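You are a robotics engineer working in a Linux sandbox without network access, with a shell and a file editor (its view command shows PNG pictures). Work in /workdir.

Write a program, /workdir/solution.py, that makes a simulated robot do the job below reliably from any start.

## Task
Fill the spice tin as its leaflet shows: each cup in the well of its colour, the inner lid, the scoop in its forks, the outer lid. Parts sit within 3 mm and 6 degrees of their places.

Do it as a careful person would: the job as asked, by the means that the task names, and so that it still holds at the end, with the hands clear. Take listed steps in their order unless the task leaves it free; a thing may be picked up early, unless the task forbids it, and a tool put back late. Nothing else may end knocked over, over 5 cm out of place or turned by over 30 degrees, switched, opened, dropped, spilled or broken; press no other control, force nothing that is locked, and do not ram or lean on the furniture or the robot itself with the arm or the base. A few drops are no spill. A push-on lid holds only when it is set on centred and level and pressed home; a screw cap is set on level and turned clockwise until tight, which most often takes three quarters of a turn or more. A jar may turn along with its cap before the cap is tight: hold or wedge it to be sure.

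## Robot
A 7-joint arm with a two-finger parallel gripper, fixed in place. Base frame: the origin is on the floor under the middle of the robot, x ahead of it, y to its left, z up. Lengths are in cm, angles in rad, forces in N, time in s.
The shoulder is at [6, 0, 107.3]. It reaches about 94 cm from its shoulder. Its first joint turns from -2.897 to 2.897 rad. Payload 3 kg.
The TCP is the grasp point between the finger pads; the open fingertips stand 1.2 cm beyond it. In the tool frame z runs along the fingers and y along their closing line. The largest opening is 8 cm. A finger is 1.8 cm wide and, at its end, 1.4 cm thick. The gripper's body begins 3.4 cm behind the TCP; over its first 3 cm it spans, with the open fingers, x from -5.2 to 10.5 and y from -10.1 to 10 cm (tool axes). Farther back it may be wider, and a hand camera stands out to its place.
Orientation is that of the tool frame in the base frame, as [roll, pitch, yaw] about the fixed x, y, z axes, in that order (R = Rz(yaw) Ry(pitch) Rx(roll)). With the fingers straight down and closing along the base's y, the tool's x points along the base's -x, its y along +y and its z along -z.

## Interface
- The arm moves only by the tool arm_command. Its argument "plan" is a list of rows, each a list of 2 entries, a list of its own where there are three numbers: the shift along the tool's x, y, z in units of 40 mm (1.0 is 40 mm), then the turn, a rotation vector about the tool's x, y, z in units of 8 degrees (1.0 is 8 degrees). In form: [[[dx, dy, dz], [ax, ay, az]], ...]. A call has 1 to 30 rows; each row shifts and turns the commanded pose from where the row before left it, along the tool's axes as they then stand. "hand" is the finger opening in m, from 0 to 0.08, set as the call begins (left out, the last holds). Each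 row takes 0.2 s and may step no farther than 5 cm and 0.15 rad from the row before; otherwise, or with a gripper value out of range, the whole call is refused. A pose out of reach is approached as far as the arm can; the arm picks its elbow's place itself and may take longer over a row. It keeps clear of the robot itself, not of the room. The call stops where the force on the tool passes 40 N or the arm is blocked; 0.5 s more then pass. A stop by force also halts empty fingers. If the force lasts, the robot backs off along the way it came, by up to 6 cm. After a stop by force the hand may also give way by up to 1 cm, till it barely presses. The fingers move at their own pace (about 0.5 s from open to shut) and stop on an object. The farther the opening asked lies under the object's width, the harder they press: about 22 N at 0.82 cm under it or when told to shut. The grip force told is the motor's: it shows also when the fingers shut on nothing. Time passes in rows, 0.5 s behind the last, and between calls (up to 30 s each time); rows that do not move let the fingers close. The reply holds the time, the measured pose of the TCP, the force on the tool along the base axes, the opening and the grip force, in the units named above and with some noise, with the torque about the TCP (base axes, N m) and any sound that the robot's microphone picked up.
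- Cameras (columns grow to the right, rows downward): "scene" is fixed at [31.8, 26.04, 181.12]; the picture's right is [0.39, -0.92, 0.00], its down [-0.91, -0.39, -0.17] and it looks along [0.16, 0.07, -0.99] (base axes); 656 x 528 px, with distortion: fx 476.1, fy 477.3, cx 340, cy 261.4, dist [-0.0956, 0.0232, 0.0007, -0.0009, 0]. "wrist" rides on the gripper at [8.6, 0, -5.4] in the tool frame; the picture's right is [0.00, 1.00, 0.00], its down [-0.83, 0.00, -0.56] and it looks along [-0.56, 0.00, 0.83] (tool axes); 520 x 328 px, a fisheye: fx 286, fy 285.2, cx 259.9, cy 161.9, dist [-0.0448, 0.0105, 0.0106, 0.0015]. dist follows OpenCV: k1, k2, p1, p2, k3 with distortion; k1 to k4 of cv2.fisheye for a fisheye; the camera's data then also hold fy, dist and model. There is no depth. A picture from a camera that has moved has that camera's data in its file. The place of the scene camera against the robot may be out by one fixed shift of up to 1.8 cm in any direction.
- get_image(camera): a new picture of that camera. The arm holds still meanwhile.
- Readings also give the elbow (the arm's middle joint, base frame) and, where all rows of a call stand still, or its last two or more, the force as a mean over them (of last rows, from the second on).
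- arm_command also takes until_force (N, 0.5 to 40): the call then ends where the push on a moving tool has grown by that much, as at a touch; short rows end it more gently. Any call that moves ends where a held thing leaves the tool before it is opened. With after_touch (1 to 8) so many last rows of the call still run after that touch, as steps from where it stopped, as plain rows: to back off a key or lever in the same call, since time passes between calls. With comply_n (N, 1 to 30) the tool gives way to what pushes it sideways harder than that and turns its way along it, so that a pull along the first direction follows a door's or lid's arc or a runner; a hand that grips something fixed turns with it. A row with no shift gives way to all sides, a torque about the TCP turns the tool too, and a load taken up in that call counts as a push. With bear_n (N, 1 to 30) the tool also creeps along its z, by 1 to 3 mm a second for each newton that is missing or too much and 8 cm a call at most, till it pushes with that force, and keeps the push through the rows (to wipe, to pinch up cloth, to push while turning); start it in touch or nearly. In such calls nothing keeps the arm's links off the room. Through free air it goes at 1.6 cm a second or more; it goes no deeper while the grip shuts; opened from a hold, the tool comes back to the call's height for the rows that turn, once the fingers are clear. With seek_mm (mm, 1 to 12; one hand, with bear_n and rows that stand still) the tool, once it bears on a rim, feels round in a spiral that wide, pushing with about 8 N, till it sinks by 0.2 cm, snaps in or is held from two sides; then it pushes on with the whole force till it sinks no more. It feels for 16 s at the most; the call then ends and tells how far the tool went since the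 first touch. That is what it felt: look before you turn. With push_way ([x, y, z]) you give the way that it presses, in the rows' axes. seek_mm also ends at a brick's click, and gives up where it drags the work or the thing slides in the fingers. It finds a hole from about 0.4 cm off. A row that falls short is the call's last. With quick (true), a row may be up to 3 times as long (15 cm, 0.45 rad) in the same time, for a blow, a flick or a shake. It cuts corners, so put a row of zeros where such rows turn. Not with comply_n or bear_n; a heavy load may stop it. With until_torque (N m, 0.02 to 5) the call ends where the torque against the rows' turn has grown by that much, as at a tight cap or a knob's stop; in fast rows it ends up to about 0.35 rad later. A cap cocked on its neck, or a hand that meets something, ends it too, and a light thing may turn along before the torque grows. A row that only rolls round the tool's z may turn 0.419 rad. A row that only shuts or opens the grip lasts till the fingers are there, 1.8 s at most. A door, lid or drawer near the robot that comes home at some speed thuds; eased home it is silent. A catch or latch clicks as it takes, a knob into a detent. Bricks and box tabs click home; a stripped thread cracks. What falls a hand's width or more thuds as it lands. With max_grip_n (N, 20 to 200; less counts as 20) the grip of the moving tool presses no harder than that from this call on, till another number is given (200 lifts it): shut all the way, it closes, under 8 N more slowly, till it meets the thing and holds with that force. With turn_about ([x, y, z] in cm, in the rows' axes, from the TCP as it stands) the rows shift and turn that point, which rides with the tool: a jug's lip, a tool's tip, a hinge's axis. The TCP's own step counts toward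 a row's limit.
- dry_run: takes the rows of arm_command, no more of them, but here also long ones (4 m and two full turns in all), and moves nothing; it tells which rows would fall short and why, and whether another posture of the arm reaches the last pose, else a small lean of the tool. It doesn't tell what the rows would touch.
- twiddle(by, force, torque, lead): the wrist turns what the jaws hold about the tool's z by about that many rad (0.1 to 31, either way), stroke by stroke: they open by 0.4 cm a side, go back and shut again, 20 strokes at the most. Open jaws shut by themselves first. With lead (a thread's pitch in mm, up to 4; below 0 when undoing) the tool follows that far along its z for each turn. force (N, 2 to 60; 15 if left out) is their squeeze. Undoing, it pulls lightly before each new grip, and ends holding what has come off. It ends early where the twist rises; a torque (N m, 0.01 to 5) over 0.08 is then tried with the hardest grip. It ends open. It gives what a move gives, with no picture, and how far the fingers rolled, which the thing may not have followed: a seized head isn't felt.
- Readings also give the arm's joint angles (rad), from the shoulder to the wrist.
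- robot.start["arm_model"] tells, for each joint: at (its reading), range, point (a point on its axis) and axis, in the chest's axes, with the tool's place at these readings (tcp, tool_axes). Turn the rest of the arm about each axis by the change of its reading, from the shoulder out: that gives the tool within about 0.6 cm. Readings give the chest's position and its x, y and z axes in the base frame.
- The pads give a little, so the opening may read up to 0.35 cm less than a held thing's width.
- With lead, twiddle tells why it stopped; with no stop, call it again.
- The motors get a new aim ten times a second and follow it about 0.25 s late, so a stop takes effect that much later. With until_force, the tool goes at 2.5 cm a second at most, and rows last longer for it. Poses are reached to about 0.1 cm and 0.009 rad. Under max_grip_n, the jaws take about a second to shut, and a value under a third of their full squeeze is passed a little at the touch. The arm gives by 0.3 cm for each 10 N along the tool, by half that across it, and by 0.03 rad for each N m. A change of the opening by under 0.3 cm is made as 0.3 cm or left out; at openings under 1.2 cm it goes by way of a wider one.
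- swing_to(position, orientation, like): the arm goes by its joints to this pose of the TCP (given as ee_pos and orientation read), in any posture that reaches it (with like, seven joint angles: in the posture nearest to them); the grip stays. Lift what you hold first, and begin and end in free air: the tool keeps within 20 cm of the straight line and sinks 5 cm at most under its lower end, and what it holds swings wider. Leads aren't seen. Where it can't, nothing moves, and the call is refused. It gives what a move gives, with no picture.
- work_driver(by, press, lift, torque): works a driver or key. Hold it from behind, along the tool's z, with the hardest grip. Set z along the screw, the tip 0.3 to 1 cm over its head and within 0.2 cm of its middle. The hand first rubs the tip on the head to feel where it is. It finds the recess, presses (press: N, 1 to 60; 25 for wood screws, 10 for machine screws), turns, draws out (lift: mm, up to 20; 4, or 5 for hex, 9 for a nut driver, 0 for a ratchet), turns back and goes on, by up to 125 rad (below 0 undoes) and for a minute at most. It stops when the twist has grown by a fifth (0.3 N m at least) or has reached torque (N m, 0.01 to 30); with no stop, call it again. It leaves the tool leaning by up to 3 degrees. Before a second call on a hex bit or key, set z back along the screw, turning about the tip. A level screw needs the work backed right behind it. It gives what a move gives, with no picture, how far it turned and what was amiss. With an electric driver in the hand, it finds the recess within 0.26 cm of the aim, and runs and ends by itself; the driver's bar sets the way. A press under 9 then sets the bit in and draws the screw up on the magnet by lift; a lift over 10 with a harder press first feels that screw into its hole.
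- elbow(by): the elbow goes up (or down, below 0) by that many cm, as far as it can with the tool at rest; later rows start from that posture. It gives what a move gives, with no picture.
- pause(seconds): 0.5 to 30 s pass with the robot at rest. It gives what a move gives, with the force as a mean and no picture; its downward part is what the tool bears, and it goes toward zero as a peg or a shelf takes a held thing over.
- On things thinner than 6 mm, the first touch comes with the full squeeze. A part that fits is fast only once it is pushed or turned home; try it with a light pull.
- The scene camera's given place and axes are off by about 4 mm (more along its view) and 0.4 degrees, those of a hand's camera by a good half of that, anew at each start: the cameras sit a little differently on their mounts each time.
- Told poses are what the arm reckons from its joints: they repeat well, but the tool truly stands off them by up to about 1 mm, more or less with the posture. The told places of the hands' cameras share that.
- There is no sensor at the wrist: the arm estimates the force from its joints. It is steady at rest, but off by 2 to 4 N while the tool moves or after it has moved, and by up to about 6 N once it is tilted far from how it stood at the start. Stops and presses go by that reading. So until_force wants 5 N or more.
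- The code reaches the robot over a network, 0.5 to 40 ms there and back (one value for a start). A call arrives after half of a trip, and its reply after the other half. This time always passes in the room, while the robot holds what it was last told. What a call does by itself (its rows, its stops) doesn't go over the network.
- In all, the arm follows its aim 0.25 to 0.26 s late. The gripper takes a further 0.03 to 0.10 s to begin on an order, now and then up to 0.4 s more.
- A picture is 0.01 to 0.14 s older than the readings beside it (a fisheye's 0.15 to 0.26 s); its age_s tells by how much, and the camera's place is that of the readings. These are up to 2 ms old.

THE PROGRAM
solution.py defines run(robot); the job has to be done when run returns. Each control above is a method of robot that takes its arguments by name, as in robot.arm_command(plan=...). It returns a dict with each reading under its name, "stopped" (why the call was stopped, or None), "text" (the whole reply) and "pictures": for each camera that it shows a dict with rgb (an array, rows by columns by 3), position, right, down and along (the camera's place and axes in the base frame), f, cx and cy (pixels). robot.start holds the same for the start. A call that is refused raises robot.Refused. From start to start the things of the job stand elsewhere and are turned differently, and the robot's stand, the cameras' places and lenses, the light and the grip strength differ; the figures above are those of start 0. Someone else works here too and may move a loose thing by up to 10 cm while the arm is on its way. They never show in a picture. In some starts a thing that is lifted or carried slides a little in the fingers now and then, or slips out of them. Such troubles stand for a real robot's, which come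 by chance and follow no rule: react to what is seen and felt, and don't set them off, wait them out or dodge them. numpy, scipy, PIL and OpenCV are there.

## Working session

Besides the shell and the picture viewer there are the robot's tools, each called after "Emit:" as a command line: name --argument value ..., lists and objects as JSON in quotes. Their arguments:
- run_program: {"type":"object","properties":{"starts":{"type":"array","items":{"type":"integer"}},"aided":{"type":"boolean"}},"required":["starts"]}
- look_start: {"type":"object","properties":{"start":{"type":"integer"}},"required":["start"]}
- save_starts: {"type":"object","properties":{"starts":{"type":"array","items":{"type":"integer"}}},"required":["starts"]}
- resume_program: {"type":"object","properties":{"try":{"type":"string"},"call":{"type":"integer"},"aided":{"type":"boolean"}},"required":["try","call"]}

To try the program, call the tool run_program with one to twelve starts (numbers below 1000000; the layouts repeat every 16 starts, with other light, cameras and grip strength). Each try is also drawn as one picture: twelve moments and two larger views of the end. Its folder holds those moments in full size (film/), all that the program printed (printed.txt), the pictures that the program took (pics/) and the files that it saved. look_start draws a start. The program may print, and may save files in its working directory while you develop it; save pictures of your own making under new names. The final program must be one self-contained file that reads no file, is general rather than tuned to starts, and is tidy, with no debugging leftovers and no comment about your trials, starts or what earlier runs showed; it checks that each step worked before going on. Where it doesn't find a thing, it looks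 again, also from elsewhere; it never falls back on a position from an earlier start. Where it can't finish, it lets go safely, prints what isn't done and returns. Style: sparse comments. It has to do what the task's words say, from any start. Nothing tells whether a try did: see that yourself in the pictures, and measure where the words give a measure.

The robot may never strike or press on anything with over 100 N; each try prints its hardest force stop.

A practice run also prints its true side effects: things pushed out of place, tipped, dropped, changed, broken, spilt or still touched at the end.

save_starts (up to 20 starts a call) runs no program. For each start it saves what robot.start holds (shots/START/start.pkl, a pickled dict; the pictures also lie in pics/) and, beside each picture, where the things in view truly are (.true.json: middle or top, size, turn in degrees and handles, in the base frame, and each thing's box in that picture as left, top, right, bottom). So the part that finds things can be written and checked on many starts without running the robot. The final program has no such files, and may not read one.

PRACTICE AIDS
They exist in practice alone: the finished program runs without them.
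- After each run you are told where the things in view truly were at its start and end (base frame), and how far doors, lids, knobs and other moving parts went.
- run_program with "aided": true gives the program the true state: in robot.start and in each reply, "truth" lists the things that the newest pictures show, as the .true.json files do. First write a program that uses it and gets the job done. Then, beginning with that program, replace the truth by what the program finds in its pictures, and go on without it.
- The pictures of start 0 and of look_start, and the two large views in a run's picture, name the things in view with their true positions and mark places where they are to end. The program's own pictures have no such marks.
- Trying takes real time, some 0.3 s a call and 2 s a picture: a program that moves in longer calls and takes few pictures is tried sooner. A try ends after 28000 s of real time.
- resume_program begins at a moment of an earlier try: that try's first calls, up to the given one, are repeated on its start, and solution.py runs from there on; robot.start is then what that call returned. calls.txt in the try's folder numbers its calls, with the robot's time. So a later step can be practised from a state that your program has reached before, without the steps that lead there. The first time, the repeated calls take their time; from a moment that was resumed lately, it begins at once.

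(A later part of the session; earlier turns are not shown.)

View /tmp/m.png

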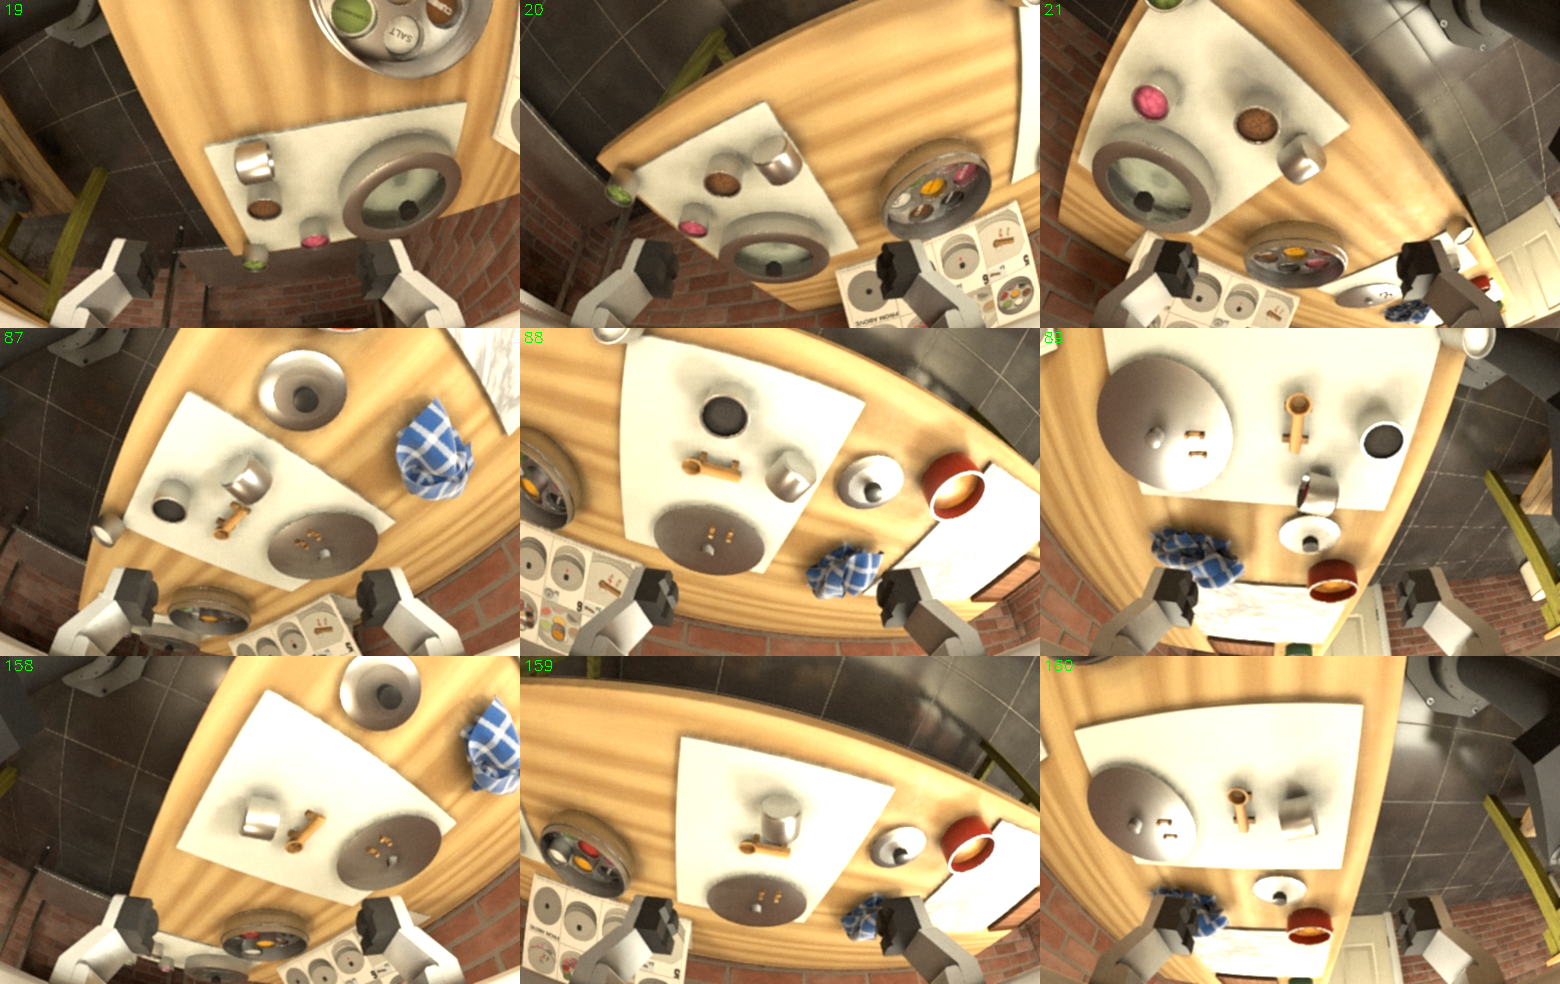

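```bash
cd /workdir/dev; ls; wc -l p*.py; cat build.sh; cat p6*.py
```

```text
bak
base.py
build.sh
bundle.py
check.py
collect.py
data.py
dbg_rec.py
drops.py
ed.py
fallen.pkl
hv.py
lib.py
m1.py
m2.py
m3.py
m4.py
mont.py
moved.py
p0_head.py
p1_shapes.py
p2_view.py
p3_find.py
p4_arm.py
p5_plan.py
p6_job.py
pv.py
s1.py
s2.py
show.py
t1.py
t10.py
t11.py
t12.py
t13.py
t14.py
t2.py
t20.py
t21.py
t22.py
t23.py
t24.py
t25.py
t26.py
t27.py
t28.py
t29.py
t3.py
t30.py
t31.py
t32.py
t33.py
t4.py
t40.py
t41.py
t42.py
t5.py
t6.py
t7.py
t8.py
t9.py
topple.py
vis.py
x_leaf.py
x_reach.py
   91 p0_head.py
  129 p1_shapes.py
  132 p2_view.py
  121 p3_find.py
  151 p4_arm.py
  107 p5_plan.py
  377 p6_job.py
   15 pv.py
 1123 total
#!/bin/bash
cd /workdir/dev
if [ "$1" = final ]; then cat p[0-9]_*.py > ../solution.py; else cat p[0-9]_*.py dbg_rec.py $1 > ../solution.py; fi
python -m py_compile ../solution.py && wc -l ../solution.py


# ---------------------------------------------------------------- the job

SEATS = {**{name: well @ shift(z=CUP_HEIGHT) for name, well in WELLS.items()},
         "inner lid": shift(z=4.25), "scoop": shift(2.19, FORKS_Y, 1.57), "outer lid": shift(z=3.65)}
SWEEP = [(40, 36, 112, 12), (13, 36, 112, 12), (-13, 36, 112, 12), (-40, 36, 112, 12),
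         (-30, 52, 110, 25), (0, 52, 110, 25), (30, 52, 110, 25)]
CLEAR_HEIGHT = 89.0

# hold: the part's pose in the tool's axes; source: where it was taken from
Load = namedtuple("Load", "name hold source")


class Job:
    def __init__(self, robot):
        self.robot, self.arm = robot, Arm(robot)
        self.mount = np.zeros(6)
        self.places = {}
        self.seated = {}
        self.flat_spots = []
        self.views = []
        self.surveys = 0
        self.load = None

    def shape(self, name):
        return tin(self.seated) if name == "tin" else SHAPES[name]

    def tin_pose(self):
        pose = self.places["tin"][0]
        return shift(*pose[:2, 3], COUNTER) @ turn(yaw_of(pose) * Z)

    def target(self, name):
        base = self.tin_pose() @ self.seated["inner lid"] if name == "scoop" else self.tin_pose()
        return base @ SEATS[name]

    def in_tin(self, pose):
        return any(apart(pose, place) < 8.5 for place in self.places["tin"][:1])

    def obstacles(self, name):
        return [drum for other, poses in self.places.items() if poses and other != name
                for drum in placed(poses[0], self.shape(other).drums)]

    def room_at(self, name, pose):
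        return min(apart(drum.pose, pose) - drum.radius for drum in self.obstacles(name))

    # ------------------------------------------------------------ looking

    def look(self):
        picture = self.robot.get_image(camera="wrist")["pictures"]["wrist"]
        return View(picture, self.mount, placed(self.arm.pose, finger_drums(self.arm.gap)))

    def look_at(self, pose, twist, distance, pitch=28):
        self.arm.unwind()
        self.arm.move(view_pose(pose[:3, 3], twist * DEG, pitch * DEG, distance))
        return self.look()

    def survey(self):
        """Sweeps over the counter where the scene camera points, and notes likely places of what is left to do.

        An empty well looks like its cup, so places in the tin come last.
        """
        scene = self.robot.start["pictures"]["scene"]
        aimed = scene["position"] + scene["along"] * (BOARD - scene["position"][2]) / scene["along"][2]
        aside = (0, 12, -12)[self.surveys % 3]
        self.surveys += 1
        views = []
        for way, radius, height, pitch in SWEEP:
            heading = bearing(aimed) + (way + aside) * DEG
            eye = apply(shift(*SHOULDER[:2]) @ turn(heading * Z), [radius, 0, height])
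            self.arm.move(tool_pose(eye, heading, pitch * DEG - CAMERA_PITCH) @ shift(*-CAMERA_PLACE))
            views.append(self.look())
        for name in ["tin", *SHAPES]:
            if name not in self.seated:
                shape = self.shape(name)
                poses = sorted(in_range(spot(shape, views, [shape.level])), key=lambda pose: name in CUPS and self.in_tin(pose))
                self.places[name] = poses[:3] or self.places.get(name, [])

    def inspect(self, name, guess):
        """Looks closely from two sides, and follows the part if it has moved; None if it is not about."""
        shape = self.shape(name)
        levels = [shape.level] + [guess[2, 3]] * int(abs(guess[2, 3] - shape.level) > 1)
        for _ in range(3):
            middle = guess @ shift(z=shape.rise)
            self.views = [self.look_at(middle, twist, 16 + max(shape.radii) * 0.8) for twist in (-35, 35)]
            poses = (confirm(shape, pose, self.views) for pose in spot(shape, self.views, levels)[:2])
            pose = next((pose for pose in poses if pose is not None), None)
            if pose is not None and apart(pose, guess) < 4:
                return pose
            poses = in_range([pose] if pose is not None else spot(shape, [self.look_at(middle, 0, 32, 20)], levels))
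            if not poses:
                return None
            guess = poses[0]
        return None

    def inspect_fallen(self, name, guess):
        """Looks for a toppled cup from three sides, first from afar; None if it is not about."""
        for distance in (32, 20, 20):
            middle = shift(*guess[:2, 3], BOARD + CUP_RADIUS)
            self.views = [self.look_at(middle, twist, distance, 42) for twist in (-75, 0, 75)]
            poses = [pose for pose in in_range(spot_fallen(SHAPES[name], self.views))
                     if self.room_at(name, pose @ shift(z=-CUP_HEIGHT / 2)) > 1]
            if not poses:
                return None
            pose = confirm(SHAPES[name], poses[0], self.views) if distance < 32 else None
            if pose is not None:
                return pose
            guess = poses[0]
        return None

    def locate(self, name):
        last_seen = self.places[name][:1] if name in CUPS else []
        for attempt in range(3):
            if attempt:
                self.survey()
            for search, guess in [*product([self.inspect], self.places[name]), *product([self.inspect_fallen], last_seen)]:
                try:
                    pose = search(name, guess)
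                except Trouble:
                    self.stand_off()
                    continue
                if pose is not None:
                    self.places[name] = [pose]
                    return pose
        raise Lost(f"the {name} was not found")

    def calibrate(self):
        """Learns how the camera sits on the hand from views all round the tin."""
        shape = self.shape("tin")
        for _ in range(3):
            if self.places["tin"]:
                guess = self.tin_pose()
                views = [self.look_at(guess @ shift(z=2.4), *view) for view in [(-80, 21), (10, 25, 15), (100, 21)]]
                pose, _ = fit(shape, guess, views, (1, 1, 0.05, 0.002, 0.002, 0.1),
                              reaches=(10, 8, 6, 4, 3, 2, 1.5, 1.5), calibrate=True)
                if confirm(shape, pose, views) is not None:
                    self.mount, self.places["tin"] = views[0].mount, [pose]
                    return
            self.survey()
        raise Lost("the tin was not found")

    def refit_tin(self, views):
        """Brings the tin's pose up to date; false if it is not about where it was."""
        pose, score = fit(self.shape("tin"), self.tin_pose(), views, (0.3, 0.3, 0.05, 0.003, 0.003, 0.02))
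        if score > 0.42:
            self.places["tin"] = [pose]
        return score > 0.42

    def look_in_hand(self):
        """Measures how the part sits in the fingers; gives the view, with the part as a blocker."""
        self.check_grip()
        name, hold, _ = self.load
        view, play = self.look(), np.array(GRIPS[name].play)
        pose, score = polish(SHAPES[name], self.arm.pose @ hold, [view], play, play * (play > 0.045))
        if score > 0.3:
            self.load = self.load._replace(hold=inverse(self.arm.pose) @ pose)
        view.blockers += placed(self.arm.pose @ self.load.hold, SHAPES[name].drums)
        return view

    def follow_tin(self):
        """Checks the tin while a part is held over it; false if it has moved."""
        if self.refit_tin([self.look_in_hand()]):
            return True
        self.arm.move(shift(z=8) @ self.arm.aim)
        view, shape = self.look_in_hand(), self.shape("tin")
        if self.refit_tin([view]):
            return True
        poses = spot(shape, [view], [shape.level])
        pose = confirm(shape, poses[0], [view]) if poses else None
        if pose is None:
            self.start_over()
        self.places["tin"] = [pose]
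        return False

    def peek_past_lid(self):
        """The inner lid hides what is under it, so the tin is checked from beside."""
        (name, hold, source), view, shape, last = self.load, self.look_in_hand(), self.shape("tin"), self.tin_pose()
        way = bearing(last[:3, 3])
        side = np.copysign(14, wrap(bearing(source[:3, 3]) - way))
        beside = shift(*last[:2, 3], CLEAR_HEIGHT - 2) @ turn(way * Z) @ shift(y=side)

        def worth(tool):
            shown = len(view.outline(shape, self.arm.pose @ inverse(tool) @ last)[0])
            return reachable(tool, spare=1) * shown / (1 + abs(twist_of(tool)) / 20)

        self.carry(max(beside @ spins(GRIPS[name]) @ inverse(hold), key=worth) @ hold)
        if not self.refit_tin([self.look_in_hand()]) or apart(self.tin_pose(), last) > 0.4:
            self.start_over()

    def start_over(self):
        self.set_down(self.load.source)
        self.locate("tin")
        raise Trouble("the tin had moved")

    # ------------------------------------------------------------ handling

    def take(self, name, pose, tool):
        grip, shape, grasp = GRIPS[name], SHAPES[name], inverse(pose) @ tool
        up = pose[:3, 2] if tilt_of(pose) < TOPPLED else Z
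        self.arm.move(shift(z=7) @ tool)
        self.arm.fingers(grip.opening)
        self.arm.move(shift(*3.5 * up) @ tool)
        pose, score = fit(shape, pose, [self.look()], (0.15, 0.15, 0.05, 0.01, 0.01, min(0.02, shape.spread[5])))
        if score < 0.35:
            raise Trouble(f"the {name} has moved")
        tool, hold = pose @ grasp, inverse(grasp)
        self.arm.move(shift(*3 * up) @ tool)
        if self.arm.feel(tool, 8) and self.arm.miss(tool) > 0.3:
            raise Trouble(f"the way down to the {name} is blocked")
        self.arm.settle(tool)
        hold[[0, 2], 3] = (inverse(self.arm.pose) @ pose)[[0, 2], 3]
        self.arm.fingers(0)
        self.load = Load(name, hold, pose)
        self.look_in_hand()
        if name in CUPS and tilt_of(pose) < 3 * DEG:
            self.flat_spots.append(shift(*pose[:2, 3], underside(name, pose)))

    def holding(self):
        """Whether a part is in the fingers; one that has left them is to be sought below them."""
        if self.load and self.arm.gap < 0.5 * GRIPS[self.load.name].width:
            name, hold, _ = self.load
            self.places[name], self.load = [shift(*(self.arm.pose @ hold)[:2, 3], SHAPES[name].level)], None
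        return self.load is not None

    def check_grip(self):
        if not self.holding():
            raise Trouble("the fingers are empty")

    def carry(self, seat):
        """Takes the held part to over the seat, no higher than it takes to clear what is on the way."""
        name, hold, _ = self.load
        start, radius = self.arm.aim @ hold, max(SHAPES[name].radii)
        route = np.linspace(start[:2, 3], seat[:2, 3], 12)
        tops = [apply(drum.pose, drum.height * Z)[2] for drum in self.obstacles(name)
                if np.linalg.norm(route - drum.pose[:2, 3], axis=1).min() < drum.radius + radius + 7]
        height = max(tops + [COUNTER + 4.8]) + 1.2 + 0.15 * radius
        for part, pace in [(start, 1.5), (seat, 2.5)]:
            self.arm.move(shift(z=max(height - underside(name, part), 0)) @ part @ inverse(hold), pace)
            self.check_grip()

    def line_up(self):
        """Brings the held part just over its place; gives the pose that it is to end in."""
        name = self.load.name
        for _ in range(3):
            target = self.target(name)
            way = inverse(target) @ plan_seat(name, self.load.hold, [target], self.obstacles(name))
            self.carry(target @ way)
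            if name == "inner lid" or self.follow_tin():
                seat = self.target(name) @ way
                if self.arm.feel(shift(z=GRIPS[name].depth + 1.2) @ seat @ inverse(self.load.hold), 10):
                    raise Trouble("the way down to the tin was cut short")
                self.look_in_hand()
                return seat
        raise Trouble("the tin keeps moving")

    def lower(self, seat):
        """Lowers the part till it bears; gives how high over the seat it stands."""
        tool, depth = seat @ inverse(self.load.hold), GRIPS[self.load.name].depth
        self.arm.settle(shift(z=depth + 0.6) @ tool)
        for force in (6, 9):
            touched = self.arm.feel(self.arm.at_height(tool[2, 3] - 1), force, stride=0.15)
            self.check_grip()
            height = self.arm.pose[2, 3] - tool[2, 3]
            if height < 0.25:
                break
        return height if touched else -np.inf

    def let_go(self):
        name, hold, _ = self.load
        self.arm.fingers(GRIPS[name].release)
        self.places[name], self.load = [self.arm.pose @ hold], None
        self.stand_off()

    def stand_off(self):
        self.arm.feel(shift(z=2.5) @ self.arm.aim, 10)
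        self.arm.move(self.arm.at_height(max(self.arm.aim[2, 3], CLEAR_HEIGHT)))
        self.arm.fingers(8)

    def set_down(self, seat):
        self.carry(seat)
        self.look_in_hand()
        self.lower(seat)
        self.let_go()

    def deliver(self, name, pose, tool):
        self.take(name, pose, tool)
        if name == "inner lid":
            self.peek_past_lid()
        for nudge in [(0, 0), (0, 0), (0, 0.12), (0, -0.12), (0.12, 0), (-0.12, 0)]:
            height = self.lower(self.line_up() @ shift(*nudge))
            if height < -0.6:
                break
            if height < GRIPS[name].proud:
                if name == "outer lid":
                    self.arm.feel(shift(z=-2) @ self.arm.aim, 25, stride=0.15)
                return self.let_go()
        raise Trouble(f"the {name} does not go into its place")

    def rearrange(self, name, pose, whim):
        """Stands a cup where it is easier to grip; a toppled one is turned so far that it drops onto its side or foot."""
        drums, tilt = self.obstacles(name), tilt_of(pose)
        here = shift(*apply(pose, -CUP_HEIGHT / 2 * Z)[:2], underside(name, pose))
        around = [shift(*here[:2, 3], BOARD) @ turn(i * 90 * DEG * Z) @ shift(5) for i in range(4)]
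        spots = [here] * int(tilt > TOPPLED) + sorted(self.flat_spots, key=lambda spot: apart(spot, here)) + around
        spots = [spot for spot in spots if self.room_at(name, spot) > 3.5]
        for angle, spot in product((max(tilt - TIP, 0), tilt), spots):
            targets = tipped(name, spot, angle)
            grasp = None if angle == tilt > TOPPLED and spot is here else plan_grasp(name, pose, targets, drums, 180, whim)
            if grasp is not None:
                part, tool = grasp
                seat = plan_seat(name, inverse(tool) @ part, targets, drums)
                self.take(name, part, tool)
                return self.set_down(seat)
        raise Trouble(f"there is no way to grip the {name}")

    def recover(self):
        """Leaves the hand empty and clear."""
        try:
            if self.holding():
                self.arm.feel(shift(z=2) @ self.arm.aim, 10)
                return self.set_down(self.load.source)
        except Trouble:
            if self.holding():
                self.arm.feel(self.arm.at_height(COUNTER + FINGERTIP), 6)
                return self.let_go()
        self.stand_off()

    # ------------------------------------------------------------ steps

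    def in_place(self, name, pose):
        grip, shape = GRIPS[name], SHAPES[name]
        if "lid" not in name and apart(pose, self.target(name)) < 2:
            for view in self.views:
                view.blockers += placed(pose, shape.drums)
            self.refit_tin(self.views)
        error = step_to(self.target(name), pose)
        level = tilt_of(pose) < min(0.23 / max(shape.radii), 6 * DEG)
        straight = abs(error[5]) < 2.5 * DEG or not grip.wrong_way
        return np.hypot(*error[:2]) < grip.slack and abs(error[2]) < 0.27 and level and straight

    def put(self, name):
        """Works on a part till it is seen to sit in its place."""
        for attempt in range(10):
            try:
                pose = self.locate(name)
                if self.in_place(name, pose):
                    self.seated[name] = SEATS[name] if name in CUPS else inverse(self.tin_pose()) @ levelled(pose)
                    del self.places[name]
                    return
                pose, whim = squared(pose) if name in CUPS else pose, 0.3 * attempt
                grasp = plan_grasp(name, pose, [self.target(name)], self.obstacles(name), GRIPS[name].pitch, whim)
                if grasp is not None:
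                    self.deliver(name, *grasp)
                elif name in CUPS:
                    self.rearrange(name, pose, whim)
            except Trouble as trouble:
                print(f"Another try at the {name}: {trouble}.")
                self.recover()
        raise Lost(f"the {name} could not be put in its place")

    def work(self):
        self.arm.fingers(8)
        self.survey()
        self.calibrate()
        middle, *ring_cups = CUPS
        for name in [middle, *ring_cups[::2], *ring_cups[1::2], "inner lid", "scoop", "outer lid"]:
            self.put(name)


def run(robot):
    job = Job(robot)
    try:
        job.work()
    except (Trouble, Lost) as trouble:
        print(f"Stopped: {trouble}. Not done: {', '.join(name for name in SHAPES if name not in job.seated)}.")
    with suppress(Trouble):
        job.recover()
```

```bash
cd /workdir/dev; cat p0*.py p1*.py p2*.py
```

```text
"""Fills the spice tin: middle cup, six ring cups, inner lid, scoop, outer lid.

Lengths are in cm and angles in rad; a pose is a 4 x 4 matrix. Parts are found in the hand
camera's pictures by fitting the edges of their known shapes.
"""
from collections import namedtuple
from contextlib import suppress
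from functools import lru_cache
from itertools import product

import cv2
import numpy as np
from scipy.spatial.transform import Rotation

DEG = np.pi / 180
X, Y, Z = np.eye(3)


class Trouble(Exception):
    """A step that did not work out and may be tried again."""


class Lost(Exception):
    """The job can't be finished."""


# ---------------------------------------------------------------- geometry

def shift(x=0.0, y=0.0, z=0.0):
    pose = np.eye(4)
    pose[:3, 3] = x, y, z
    return pose


def turn(vector):
    pose = np.eye(4)
    pose[:3, :3] = cv2.Rodrigues(np.array(vector, float))[0]
    return pose


def moved(pose, step):
    return pose @ shift(*step[:3]) @ turn(step[3:])


def step_to(start, end):
    step = inverse(start) @ end
    return np.array([*step[:3, 3], *Rotation.from_matrix(step[:3, :3]).as_rotvec()])


def between(start, end, share):
    return moved(start, share * step_to(start, end))


def inverse(pose):
    return np.linalg.inv(pose)


def apply(pose, points):
    return np.asarray(points) @ pose[:3, :3].T + pose[:3, 3]


def unit(vectors):
    return vectors / (np.linalg.norm(vectors, axis=-1, keepdims=True) + 1e-12)


def wrap(angle, middle=0.0):
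    return (angle - middle + np.pi) % (2 * np.pi) - np.pi + middle


def yaw_of(pose):
    return np.arctan2(pose[..., 1, 0] - pose[..., 0, 1], pose[..., 0, 0] + pose[..., 1, 1])


def tilt_of(pose):
    return np.arccos(np.clip(pose[..., 2, 2], -1, 1))


def levelled(pose):
    return shift(*pose[:3, 3]) @ turn(yaw_of(pose) * Z)


def squared(pose):
    """The same axis with y level; one that is nearly upright or level is made so."""
    tilt = tilt_of(pose)
    square = np.round(tilt / (90 * DEG)) * 90 * DEG
    heading = np.arctan2(pose[1, 2], pose[0, 2])
    return shift(*pose[:3, 3]) @ turn(heading * Z) @ turn((square if abs(tilt - square) < 5 * DEG else tilt) * Y)


def apart(a, b):
    return np.linalg.norm(a[:2, 3] - b[:2, 3])


# ---------------------------------------------------------------- shapes

COUNTER, BOARD = 74.0, 74.8
CUPS = {"turmeric cup": (172, 110, 20), "chilli cup": (160, 52, 36), "cardamom cup": (92, 95, 41),
        "salt cup": (220, 205, 170), "cumin cup": (87, 54, 30), "mustard seed cup": (58, 49, 40),
        "rose petal cup": (150, 67, 73)}
WOOD, BLACK = (180, 128, 70), (40, 35, 28)
WELLS = dict(zip(CUPS, [shift(z=0.4)] + [turn(i * 60 * DEG * Z) @ shift(5.785, 0, 0.4) for i in range(6)]))
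CUP_RADIUS, CUP_HEIGHT = 2.28, 3.6
FORKS_X, FORKS_Y = (0.0, -2.6), -4.7

# A cylinder or tube that stands on its pose; one with no height is glass and hides nothing.
Drum = namedtuple("Drum", "pose radius height bore", defaults=[-1.0])

# edges: rows of point, direction, the side that it shows from (zero for any) and bulge
#   (the outline of a rounded part lies that far beside the point)
# patches: points with their colour
# radii, rise: the circles that the part is spotted by, and their height over its origin
# level: the height of the origin at rest
# spread: how far a first guess of the pose may be off
# turns: how many ways round to try
# flip: the move that turns over a part which looks much the same upside down
Shape = namedtuple("Shape", "edges drums patches radii rise level spread turns flip", defaults=[None])


def ring(radius, z, x=0.0, y=0.0, bulge=0.0):
    angles = np.linspace(0, 2 * np.pi, int(14 + 9 * radius), endpoint=False)
    return np.array([[x + radius * cos, y + radius * sin, z, -sin, cos, 0, 0, 0, 0, bulge]
                     for cos, sin in zip(np.cos(angles), np.sin(angles))])


def line(start, end, side=(0, 0, 0), bulge=0.0):
    way = np.subtract(end, start)
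    count = int(np.linalg.norm(way) / 0.25) + 1
    return np.array([[*(start + way * (i + 0.5) / count), *unit(way), *side, bulge] for i in range(count)])


def block(middle, size, rounding=0.0):
    """The upper and lower edges of a box; of rounded ones only those that make its outline."""
    half, edges = np.array(size) / 2 - rounding, []
    for side, up in product((X, Y, -X, -Y), (Z, -Z)):
        centre, along = middle + (side + up) * half, np.cross(Z, side) * half
        shows = side if up[2] < 0 else -side * (rounding > 0)
        edges.append(line(centre - along, centre + along, shows, rounding))
    return np.vstack(edges)


def dab(radius, z, x=0.0, y=0.0):
    return np.array([[x + radius * np.cos(a), y + radius * np.sin(a), z] for a in np.arange(12) * 30 * DEG])


def streak(start, end):
    return np.linspace(start, end, 12)


def placed(pose, drums):
    return [drum._replace(pose=pose @ drum.pose) for drum in drums]


def edges_at(pose, edges):
    points, ways, sides, bulges = np.hsplit(edges, [3, 6, 9])
    return apply(pose, points), ways @ pose[:3, :3].T, sides @ pose[:3, :3].T, bulges


def cup(colour):
    """The origin is the middle of the rim."""
    edges = [ring(CUP_RADIUS, 0), ring(2.04, 0), ring(CUP_RADIUS, -3.28), ring(2.04, -CUP_HEIGHT),
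             line([0, 0, -3.2], [0, 0, -0.4], bulge=2.27)[::2], line([0, 0, -3.2], [0, 0, -0.4], bulge=-2.27)[::2]]
    drums = [Drum(shift(z=-3.55), 2.04, 0.4), Drum(shift(z=-3.23), CUP_RADIUS, 2.7),
             Drum(shift(z=-0.6), CUP_RADIUS, 0.6, 2.04)]
    return Shape(np.vstack(edges), drums, [(dab(0.8, -0.5), colour)],
                 radii=(2.1,), rise=-0.1, level=BOARD + CUP_HEIGHT, spread=(1, 1, 0.5, 0.2, 0.2, 1e-3), turns=1,
                 flip=shift(z=-CUP_HEIGHT) @ turn(np.pi * Y))


def inner_lid(forks=FORKS_X):
    edges, drums, patches = [ring(8.73, 0.79), ring(0.99, 2.38)], [Drum(shift(), 8.73, 0.79), Drum(shift(), 0.99, 2.38)], []
    for x in forks:
        edges.append(block([x, FORKS_Y, 0.93], [0.59, 2.18, 0.24]))
        patches.append((streak([x, FORKS_Y - 0.5, 1.05], [x, FORKS_Y + 0.5, 1.05]), WOOD))
        for y in (FORKS_Y - 0.89, FORKS_Y + 0.89):
            corners = product((x - 0.295, x + 0.295), (y - 0.2, y + 0.2))
            edges += [block([x, y, 1.335], [0.59, 0.4, 0.57]), *(line([*xy, 1.05], [*xy, 1.62]) for xy in corners)]
            drums.append(Drum(shift(x, y), 0.3, 1.62))
    return Shape(np.vstack(edges), drums, patches,
                 radii=(8.73,), rise=0.8, level=BOARD, spread=(1, 1, 0.5, 0.05, 0.05, 0.2), turns=45)


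def outer_lid():
    edges = [ring(9.16, 3.79), ring(9.14, 0.0), ring(6.54, 3.59), ring(1.37, 5.75), ring(1.32, 4.36)]
    drums = [Drum(shift(), 9.16, 3.6, 8.9), Drum(shift(z=3.3), 9.16, 0.4, 6.54), Drum(shift(z=3.6), 6.54, 0),
             Drum(shift(z=4.36), 1.35, 1.39)]
    return Shape(np.vstack(edges), drums, [(dab(0.9, 5.75), BLACK)],
                 radii=(6.54, 9.16), rise=3.7, level=BOARD, spread=(1, 1, 0.5, 0.05, 0.05, 1e-3), turns=1)


def scoop():
    """The origin lies on the handle's axis, in the middle of the bowl."""
    handle = block([-3.14, 0, 0], [5.08, 1.2, 1.05], rounding=0.2)
    edges = [handle[handle[:, 0] < -1.3], ring(1.22, 0.52), ring(0.98, 0.55)]
    drums = [Drum(shift(z=-0.55), 1.1, 1.1), Drum(shift(-5.5) @ turn(90 * DEG * Y), 0.45, 4.4)]
    return Shape(np.vstack(edges), drums, [(streak([-4.9, 0, 0.55], [-1.7, 0, 0.55]), WOOD)],
                 radii=(1.0, 1.22), rise=0.55, level=BOARD + 1.1, spread=(1, 1, 0.5, 0.05, 0.05, 0.2), turns=36)


SHAPES = {**{name: cup(colour) for name, colour in CUPS.items()},
          "inner lid": inner_lid(), "scoop": scoop(), "outer lid": outer_lid()}


def tin(seated):
    """The tin with the parts that are in it, given as poses in its own axes."""
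    edges, drums, patches = [ring(8.77, 4.78), ring(8.475, 4.76)], [Drum(shift(), 8.77, 4.8, 8.475)], []
    if "inner lid" in seated:
        edges, seated = [ring(9.0, 3.4, bulge=0.2)], {name: seated[name] for name in seated if name not in CUPS}
    else:
        for name, well in WELLS.items():
            drums.append(Drum(well, 2.57, 1.0, 2.36))
            if name not in seated:
                edges += [ring(2.073, 0.41, *well[:2, 3]), ring(2.363, 1.37, *well[:2, 3])]
                patches.append((dab(1.0, 0.41, *well[:2, 3]), 0.7 * np.array(CUPS[name]) + 5))
    for name, pose in seated.items():
        part = inner_lid(forks=()) if name == "inner lid" and "scoop" in seated else SHAPES[name]
        edges.append(np.hstack(edges_at(pose, part.edges)))
        drums += placed(pose, part.drums)
        patches += [(apply(pose, points), colour) for points, colour in part.patches]
    return Shape(np.vstack(edges), drums, patches,
                 radii=(8.65,), rise=4.9, level=COUNTER, spread=(1, 1, 0.2, 0.004, 0.004, 0.2), turns=48)


# ---------------------------------------------------------------- camera

Fit = namedtuple("Fit", "pose score")


def finger_drums(gap):
    parts = [(0.5, 0.8, -1.0, 0.88, 2.3), (-0.5, 0.8, -1.0, 0.88, 2.3), (0, 1.8, -3.4, 1.7, 2.7), (0, 3.2, -4.4, 2.1, 2.5)]
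    return [Drum(shift(x, side * (gap / 2 + out), z), radius, height)
            for side in (-1, 1) for x, out, z, radius, height in parts]


def hidden(points, eye, drums, skin=0.07):
    """Which points the drums hide from the eye; a point in a drum's skin is not hidden by that alone."""
    inward = inverse(np.array([drum.pose for drum in drums]))
    radius, height, bore = np.array([drum[1:] for drum in drums]).T[..., None]
    start = inward[:, :3, :3] @ points.T + inward[:, :3, 3:]
    way = inward[:, :3, :3] @ (eye - points).T + 1e-9
    square = (way[:, :2] ** 2).sum(1)
    nearest = -(start[:, :2] * way[:, :2]).sum(1) / square
    outer, inner = (np.sqrt(np.maximum(nearest ** 2 - ((start[:, :2] ** 2).sum(1) - size ** 2) / square, 0))
                    for size in (radius - skin, np.maximum(bore + skin, 0)))
    foot, top = -start[:, 2] / way[:, 2], (np.maximum(height - skin, 0) - start[:, 2]) / way[:, 2]
    enters = np.maximum(np.minimum(foot, top).clip(0, 1), nearest - outer)
    leaves = np.minimum(np.maximum(foot, top).clip(0, 1), nearest + outer)
    return ((enters < leaves) & ((enters < nearest - inner) | (leaves > nearest + inner))).any(0)


class View:
    """One picture of the hand camera. mount is the camera's error of place and turn; blockers hide parts of it."""

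    def __init__(self, picture, mount, blockers):
        self.image = cv2.GaussianBlur(np.asarray(picture["rgb"], np.float32), (0, 0), 0.7)
        axes = np.column_stack([picture["right"], picture["down"], picture["along"]])
        self.told = shift(*picture["position"]) @ turn(Rotation.from_matrix(axes).as_rotvec())
        self.focal = np.array([picture["f"], picture["fy"]])
        self.middle = np.array([picture["cx"], picture["cy"]])
        self.lens = [*picture["dist"][::-1], 1.0]
        self.blockers = blockers
        self.remount(mount)

    def remount(self, mount):
        self.mount = mount
        self.pose = moved(self.told, mount)
        self.eye = self.pose[:3, 3]

    def project(self, points):
        local = (points - self.eye) @ self.pose[:3, :3]
        off = np.hypot(local[..., 0], local[..., 1]) + 1e-9
        angle = np.arctan2(off, local[..., 2])
        scale = angle * np.polyval(self.lens, angle ** 2) / off
        return local[..., :2] * scale[..., None] * self.focal + self.middle

    def colours(self, pixels):
        return cv2.remap(self.image, pixels.astype(np.float32), None, cv2.INTER_LINEAR, borderMode=cv2.BORDER_REPLICATE)

    def sees(self, points, drums=()):
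        pixels = self.project(points)
        seen = ((pixels > 3) & (pixels < np.array(self.image.shape[1::-1]) - 4)).all(-1)
        seen[seen] = ~hidden(points[seen], self.eye, [*self.blockers, *drums])
        return seen

    def outline(self, shape, pose):
        """The visible edge points of a shape, with their directions."""
        points, ways, sides, bulges = edges_at(pose, shape.edges)
        points = points + bulges * unit(np.cross(ways, self.eye - points))
        seen = self.sees(points, placed(pose, shape.drums)) & ((sides * (self.eye - points)).sum(1) >= 0)
        return points[seen], ways[seen]

    def match(self, points, ways, reach):
        """Seeks an edge across each point: its offset in pixels, its clearness, and the pixels per cm of shift."""
        near = self.project(points[:, None] + 0.01 * np.vstack([[0, 0, 0], np.eye(3)]))
        pixels, rates = near[:, 0], (near[:, 1:] - near[:, :1]) / 0.01
        along = unit(np.einsum("ni,nij->nj", ways, rates))
        across = along[:, ::-1] * [-1, 1]
        steps = np.arange(-reach - 1, reach + 1.01, 0.25)
        cut = pixels[:, None] + across[:, None] * steps[:, None]
        before, behind = self.colours(cut - along[:, None]), self.colours(cut + along[:, None])
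        profile = (before + behind) / 2
        slope = np.linalg.norm(profile[:, 4:] - profile[:, :-4], axis=2)
        askew = np.linalg.norm(behind - before, axis=2)[:, 3:-3] / 2
        left, middle, right = slope[:, :-2], slope[:, 1:-1], slope[:, 2:]
        clear = (middle >= left) * (middle > right) * middle ** 2 / (middle ** 2 + 4 * askew ** 2 + 9)
        offsets = steps[3:-3] + 0.125 * np.clip((right - left) / (np.abs(2 * middle - left - right) + 1e-6), -1, 1)
        best = np.arange(len(points)), (clear * np.sqrt(middle) * np.exp(-0.5 * (offsets / reach) ** 2)).argmax(1)
        return offsets[best], clear[best], np.einsum("nij,nj->ni", rates, across)


def fit(shape, guess, views, spread, start=None, reaches=(6, 4, 3, 2, 1.5), calibrate=False):
    """Fits the pose to the pictures' edges; spread tells how far it may be off the guess, in its own axes."""
    stiffness = 1 / np.array([*spread, *[0.3] * 3, *[0.008] * 3]) ** 2
    free = 12 if calibrate else 6
    pose, score = guess if start is None else start, 0.0
    for reach in reaches:
        found = []
        for view in views:
            points, ways = view.outline(shape, pose)
            if len(points):
                offsets, clear, rates = view.match(points, ways, reach)
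                slopes = [sign * part @ frame[:3, :3] for sign, frame in [(1, pose), (-1, view.pose)]
                          for part in (rates, np.cross(points - frame[:3, 3], rates))]
                found.append(np.column_stack([offsets, clear, *slopes]))
        if sum(map(len, found)) < 0.12 * len(shape.edges):
            return Fit(guess, 0.0)
        found = np.vstack(found)
        offsets, clear, slopes = found[:, 0], found[:, 1], found[:, 2:2 + free]
        pull = (stiffness * [*step_to(guess, pose), *views[0].mount])[:free]
        step = np.zeros(free)
        for _ in range(8):
            weights = clear / (1 + ((offsets - slopes @ step) / (0.3 * reach)) ** 2)
            step = np.linalg.solve(slopes.T * weights @ slopes + np.diag(stiffness[:free]),
                                   slopes.T @ (weights * offsets) - pull)
        pose = moved(pose, step[:6])
        for view in views if calibrate else []:
            view.remount(view.mount + step[6:])
        score = np.mean(clear * np.exp(-0.5 * ((offsets - slopes @ step) / 0.7) ** 2))
    return Fit(pose, score)


def best_of(fits):
    return max(fits, key=lambda found: found.score)


def polish(shape, guess, views, spread, scatter):
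    """The best of many fits from scattered starts; one alone may catch on the wrong edges."""
    chance = np.random.default_rng(0)
    best = fit(shape, guess, views, spread)
    for size, count in [(1.0, 20), (0.5, 10), (0.25, 6)]:
        starts = [moved(best.pose, size * chance.normal(size=6) * scatter) for _ in range(count)]
        best = best_of([best] + [fit(shape, guess, views, spread, start, (5, 3, 2, 2, 1.5)) for start in starts])
    return best
```

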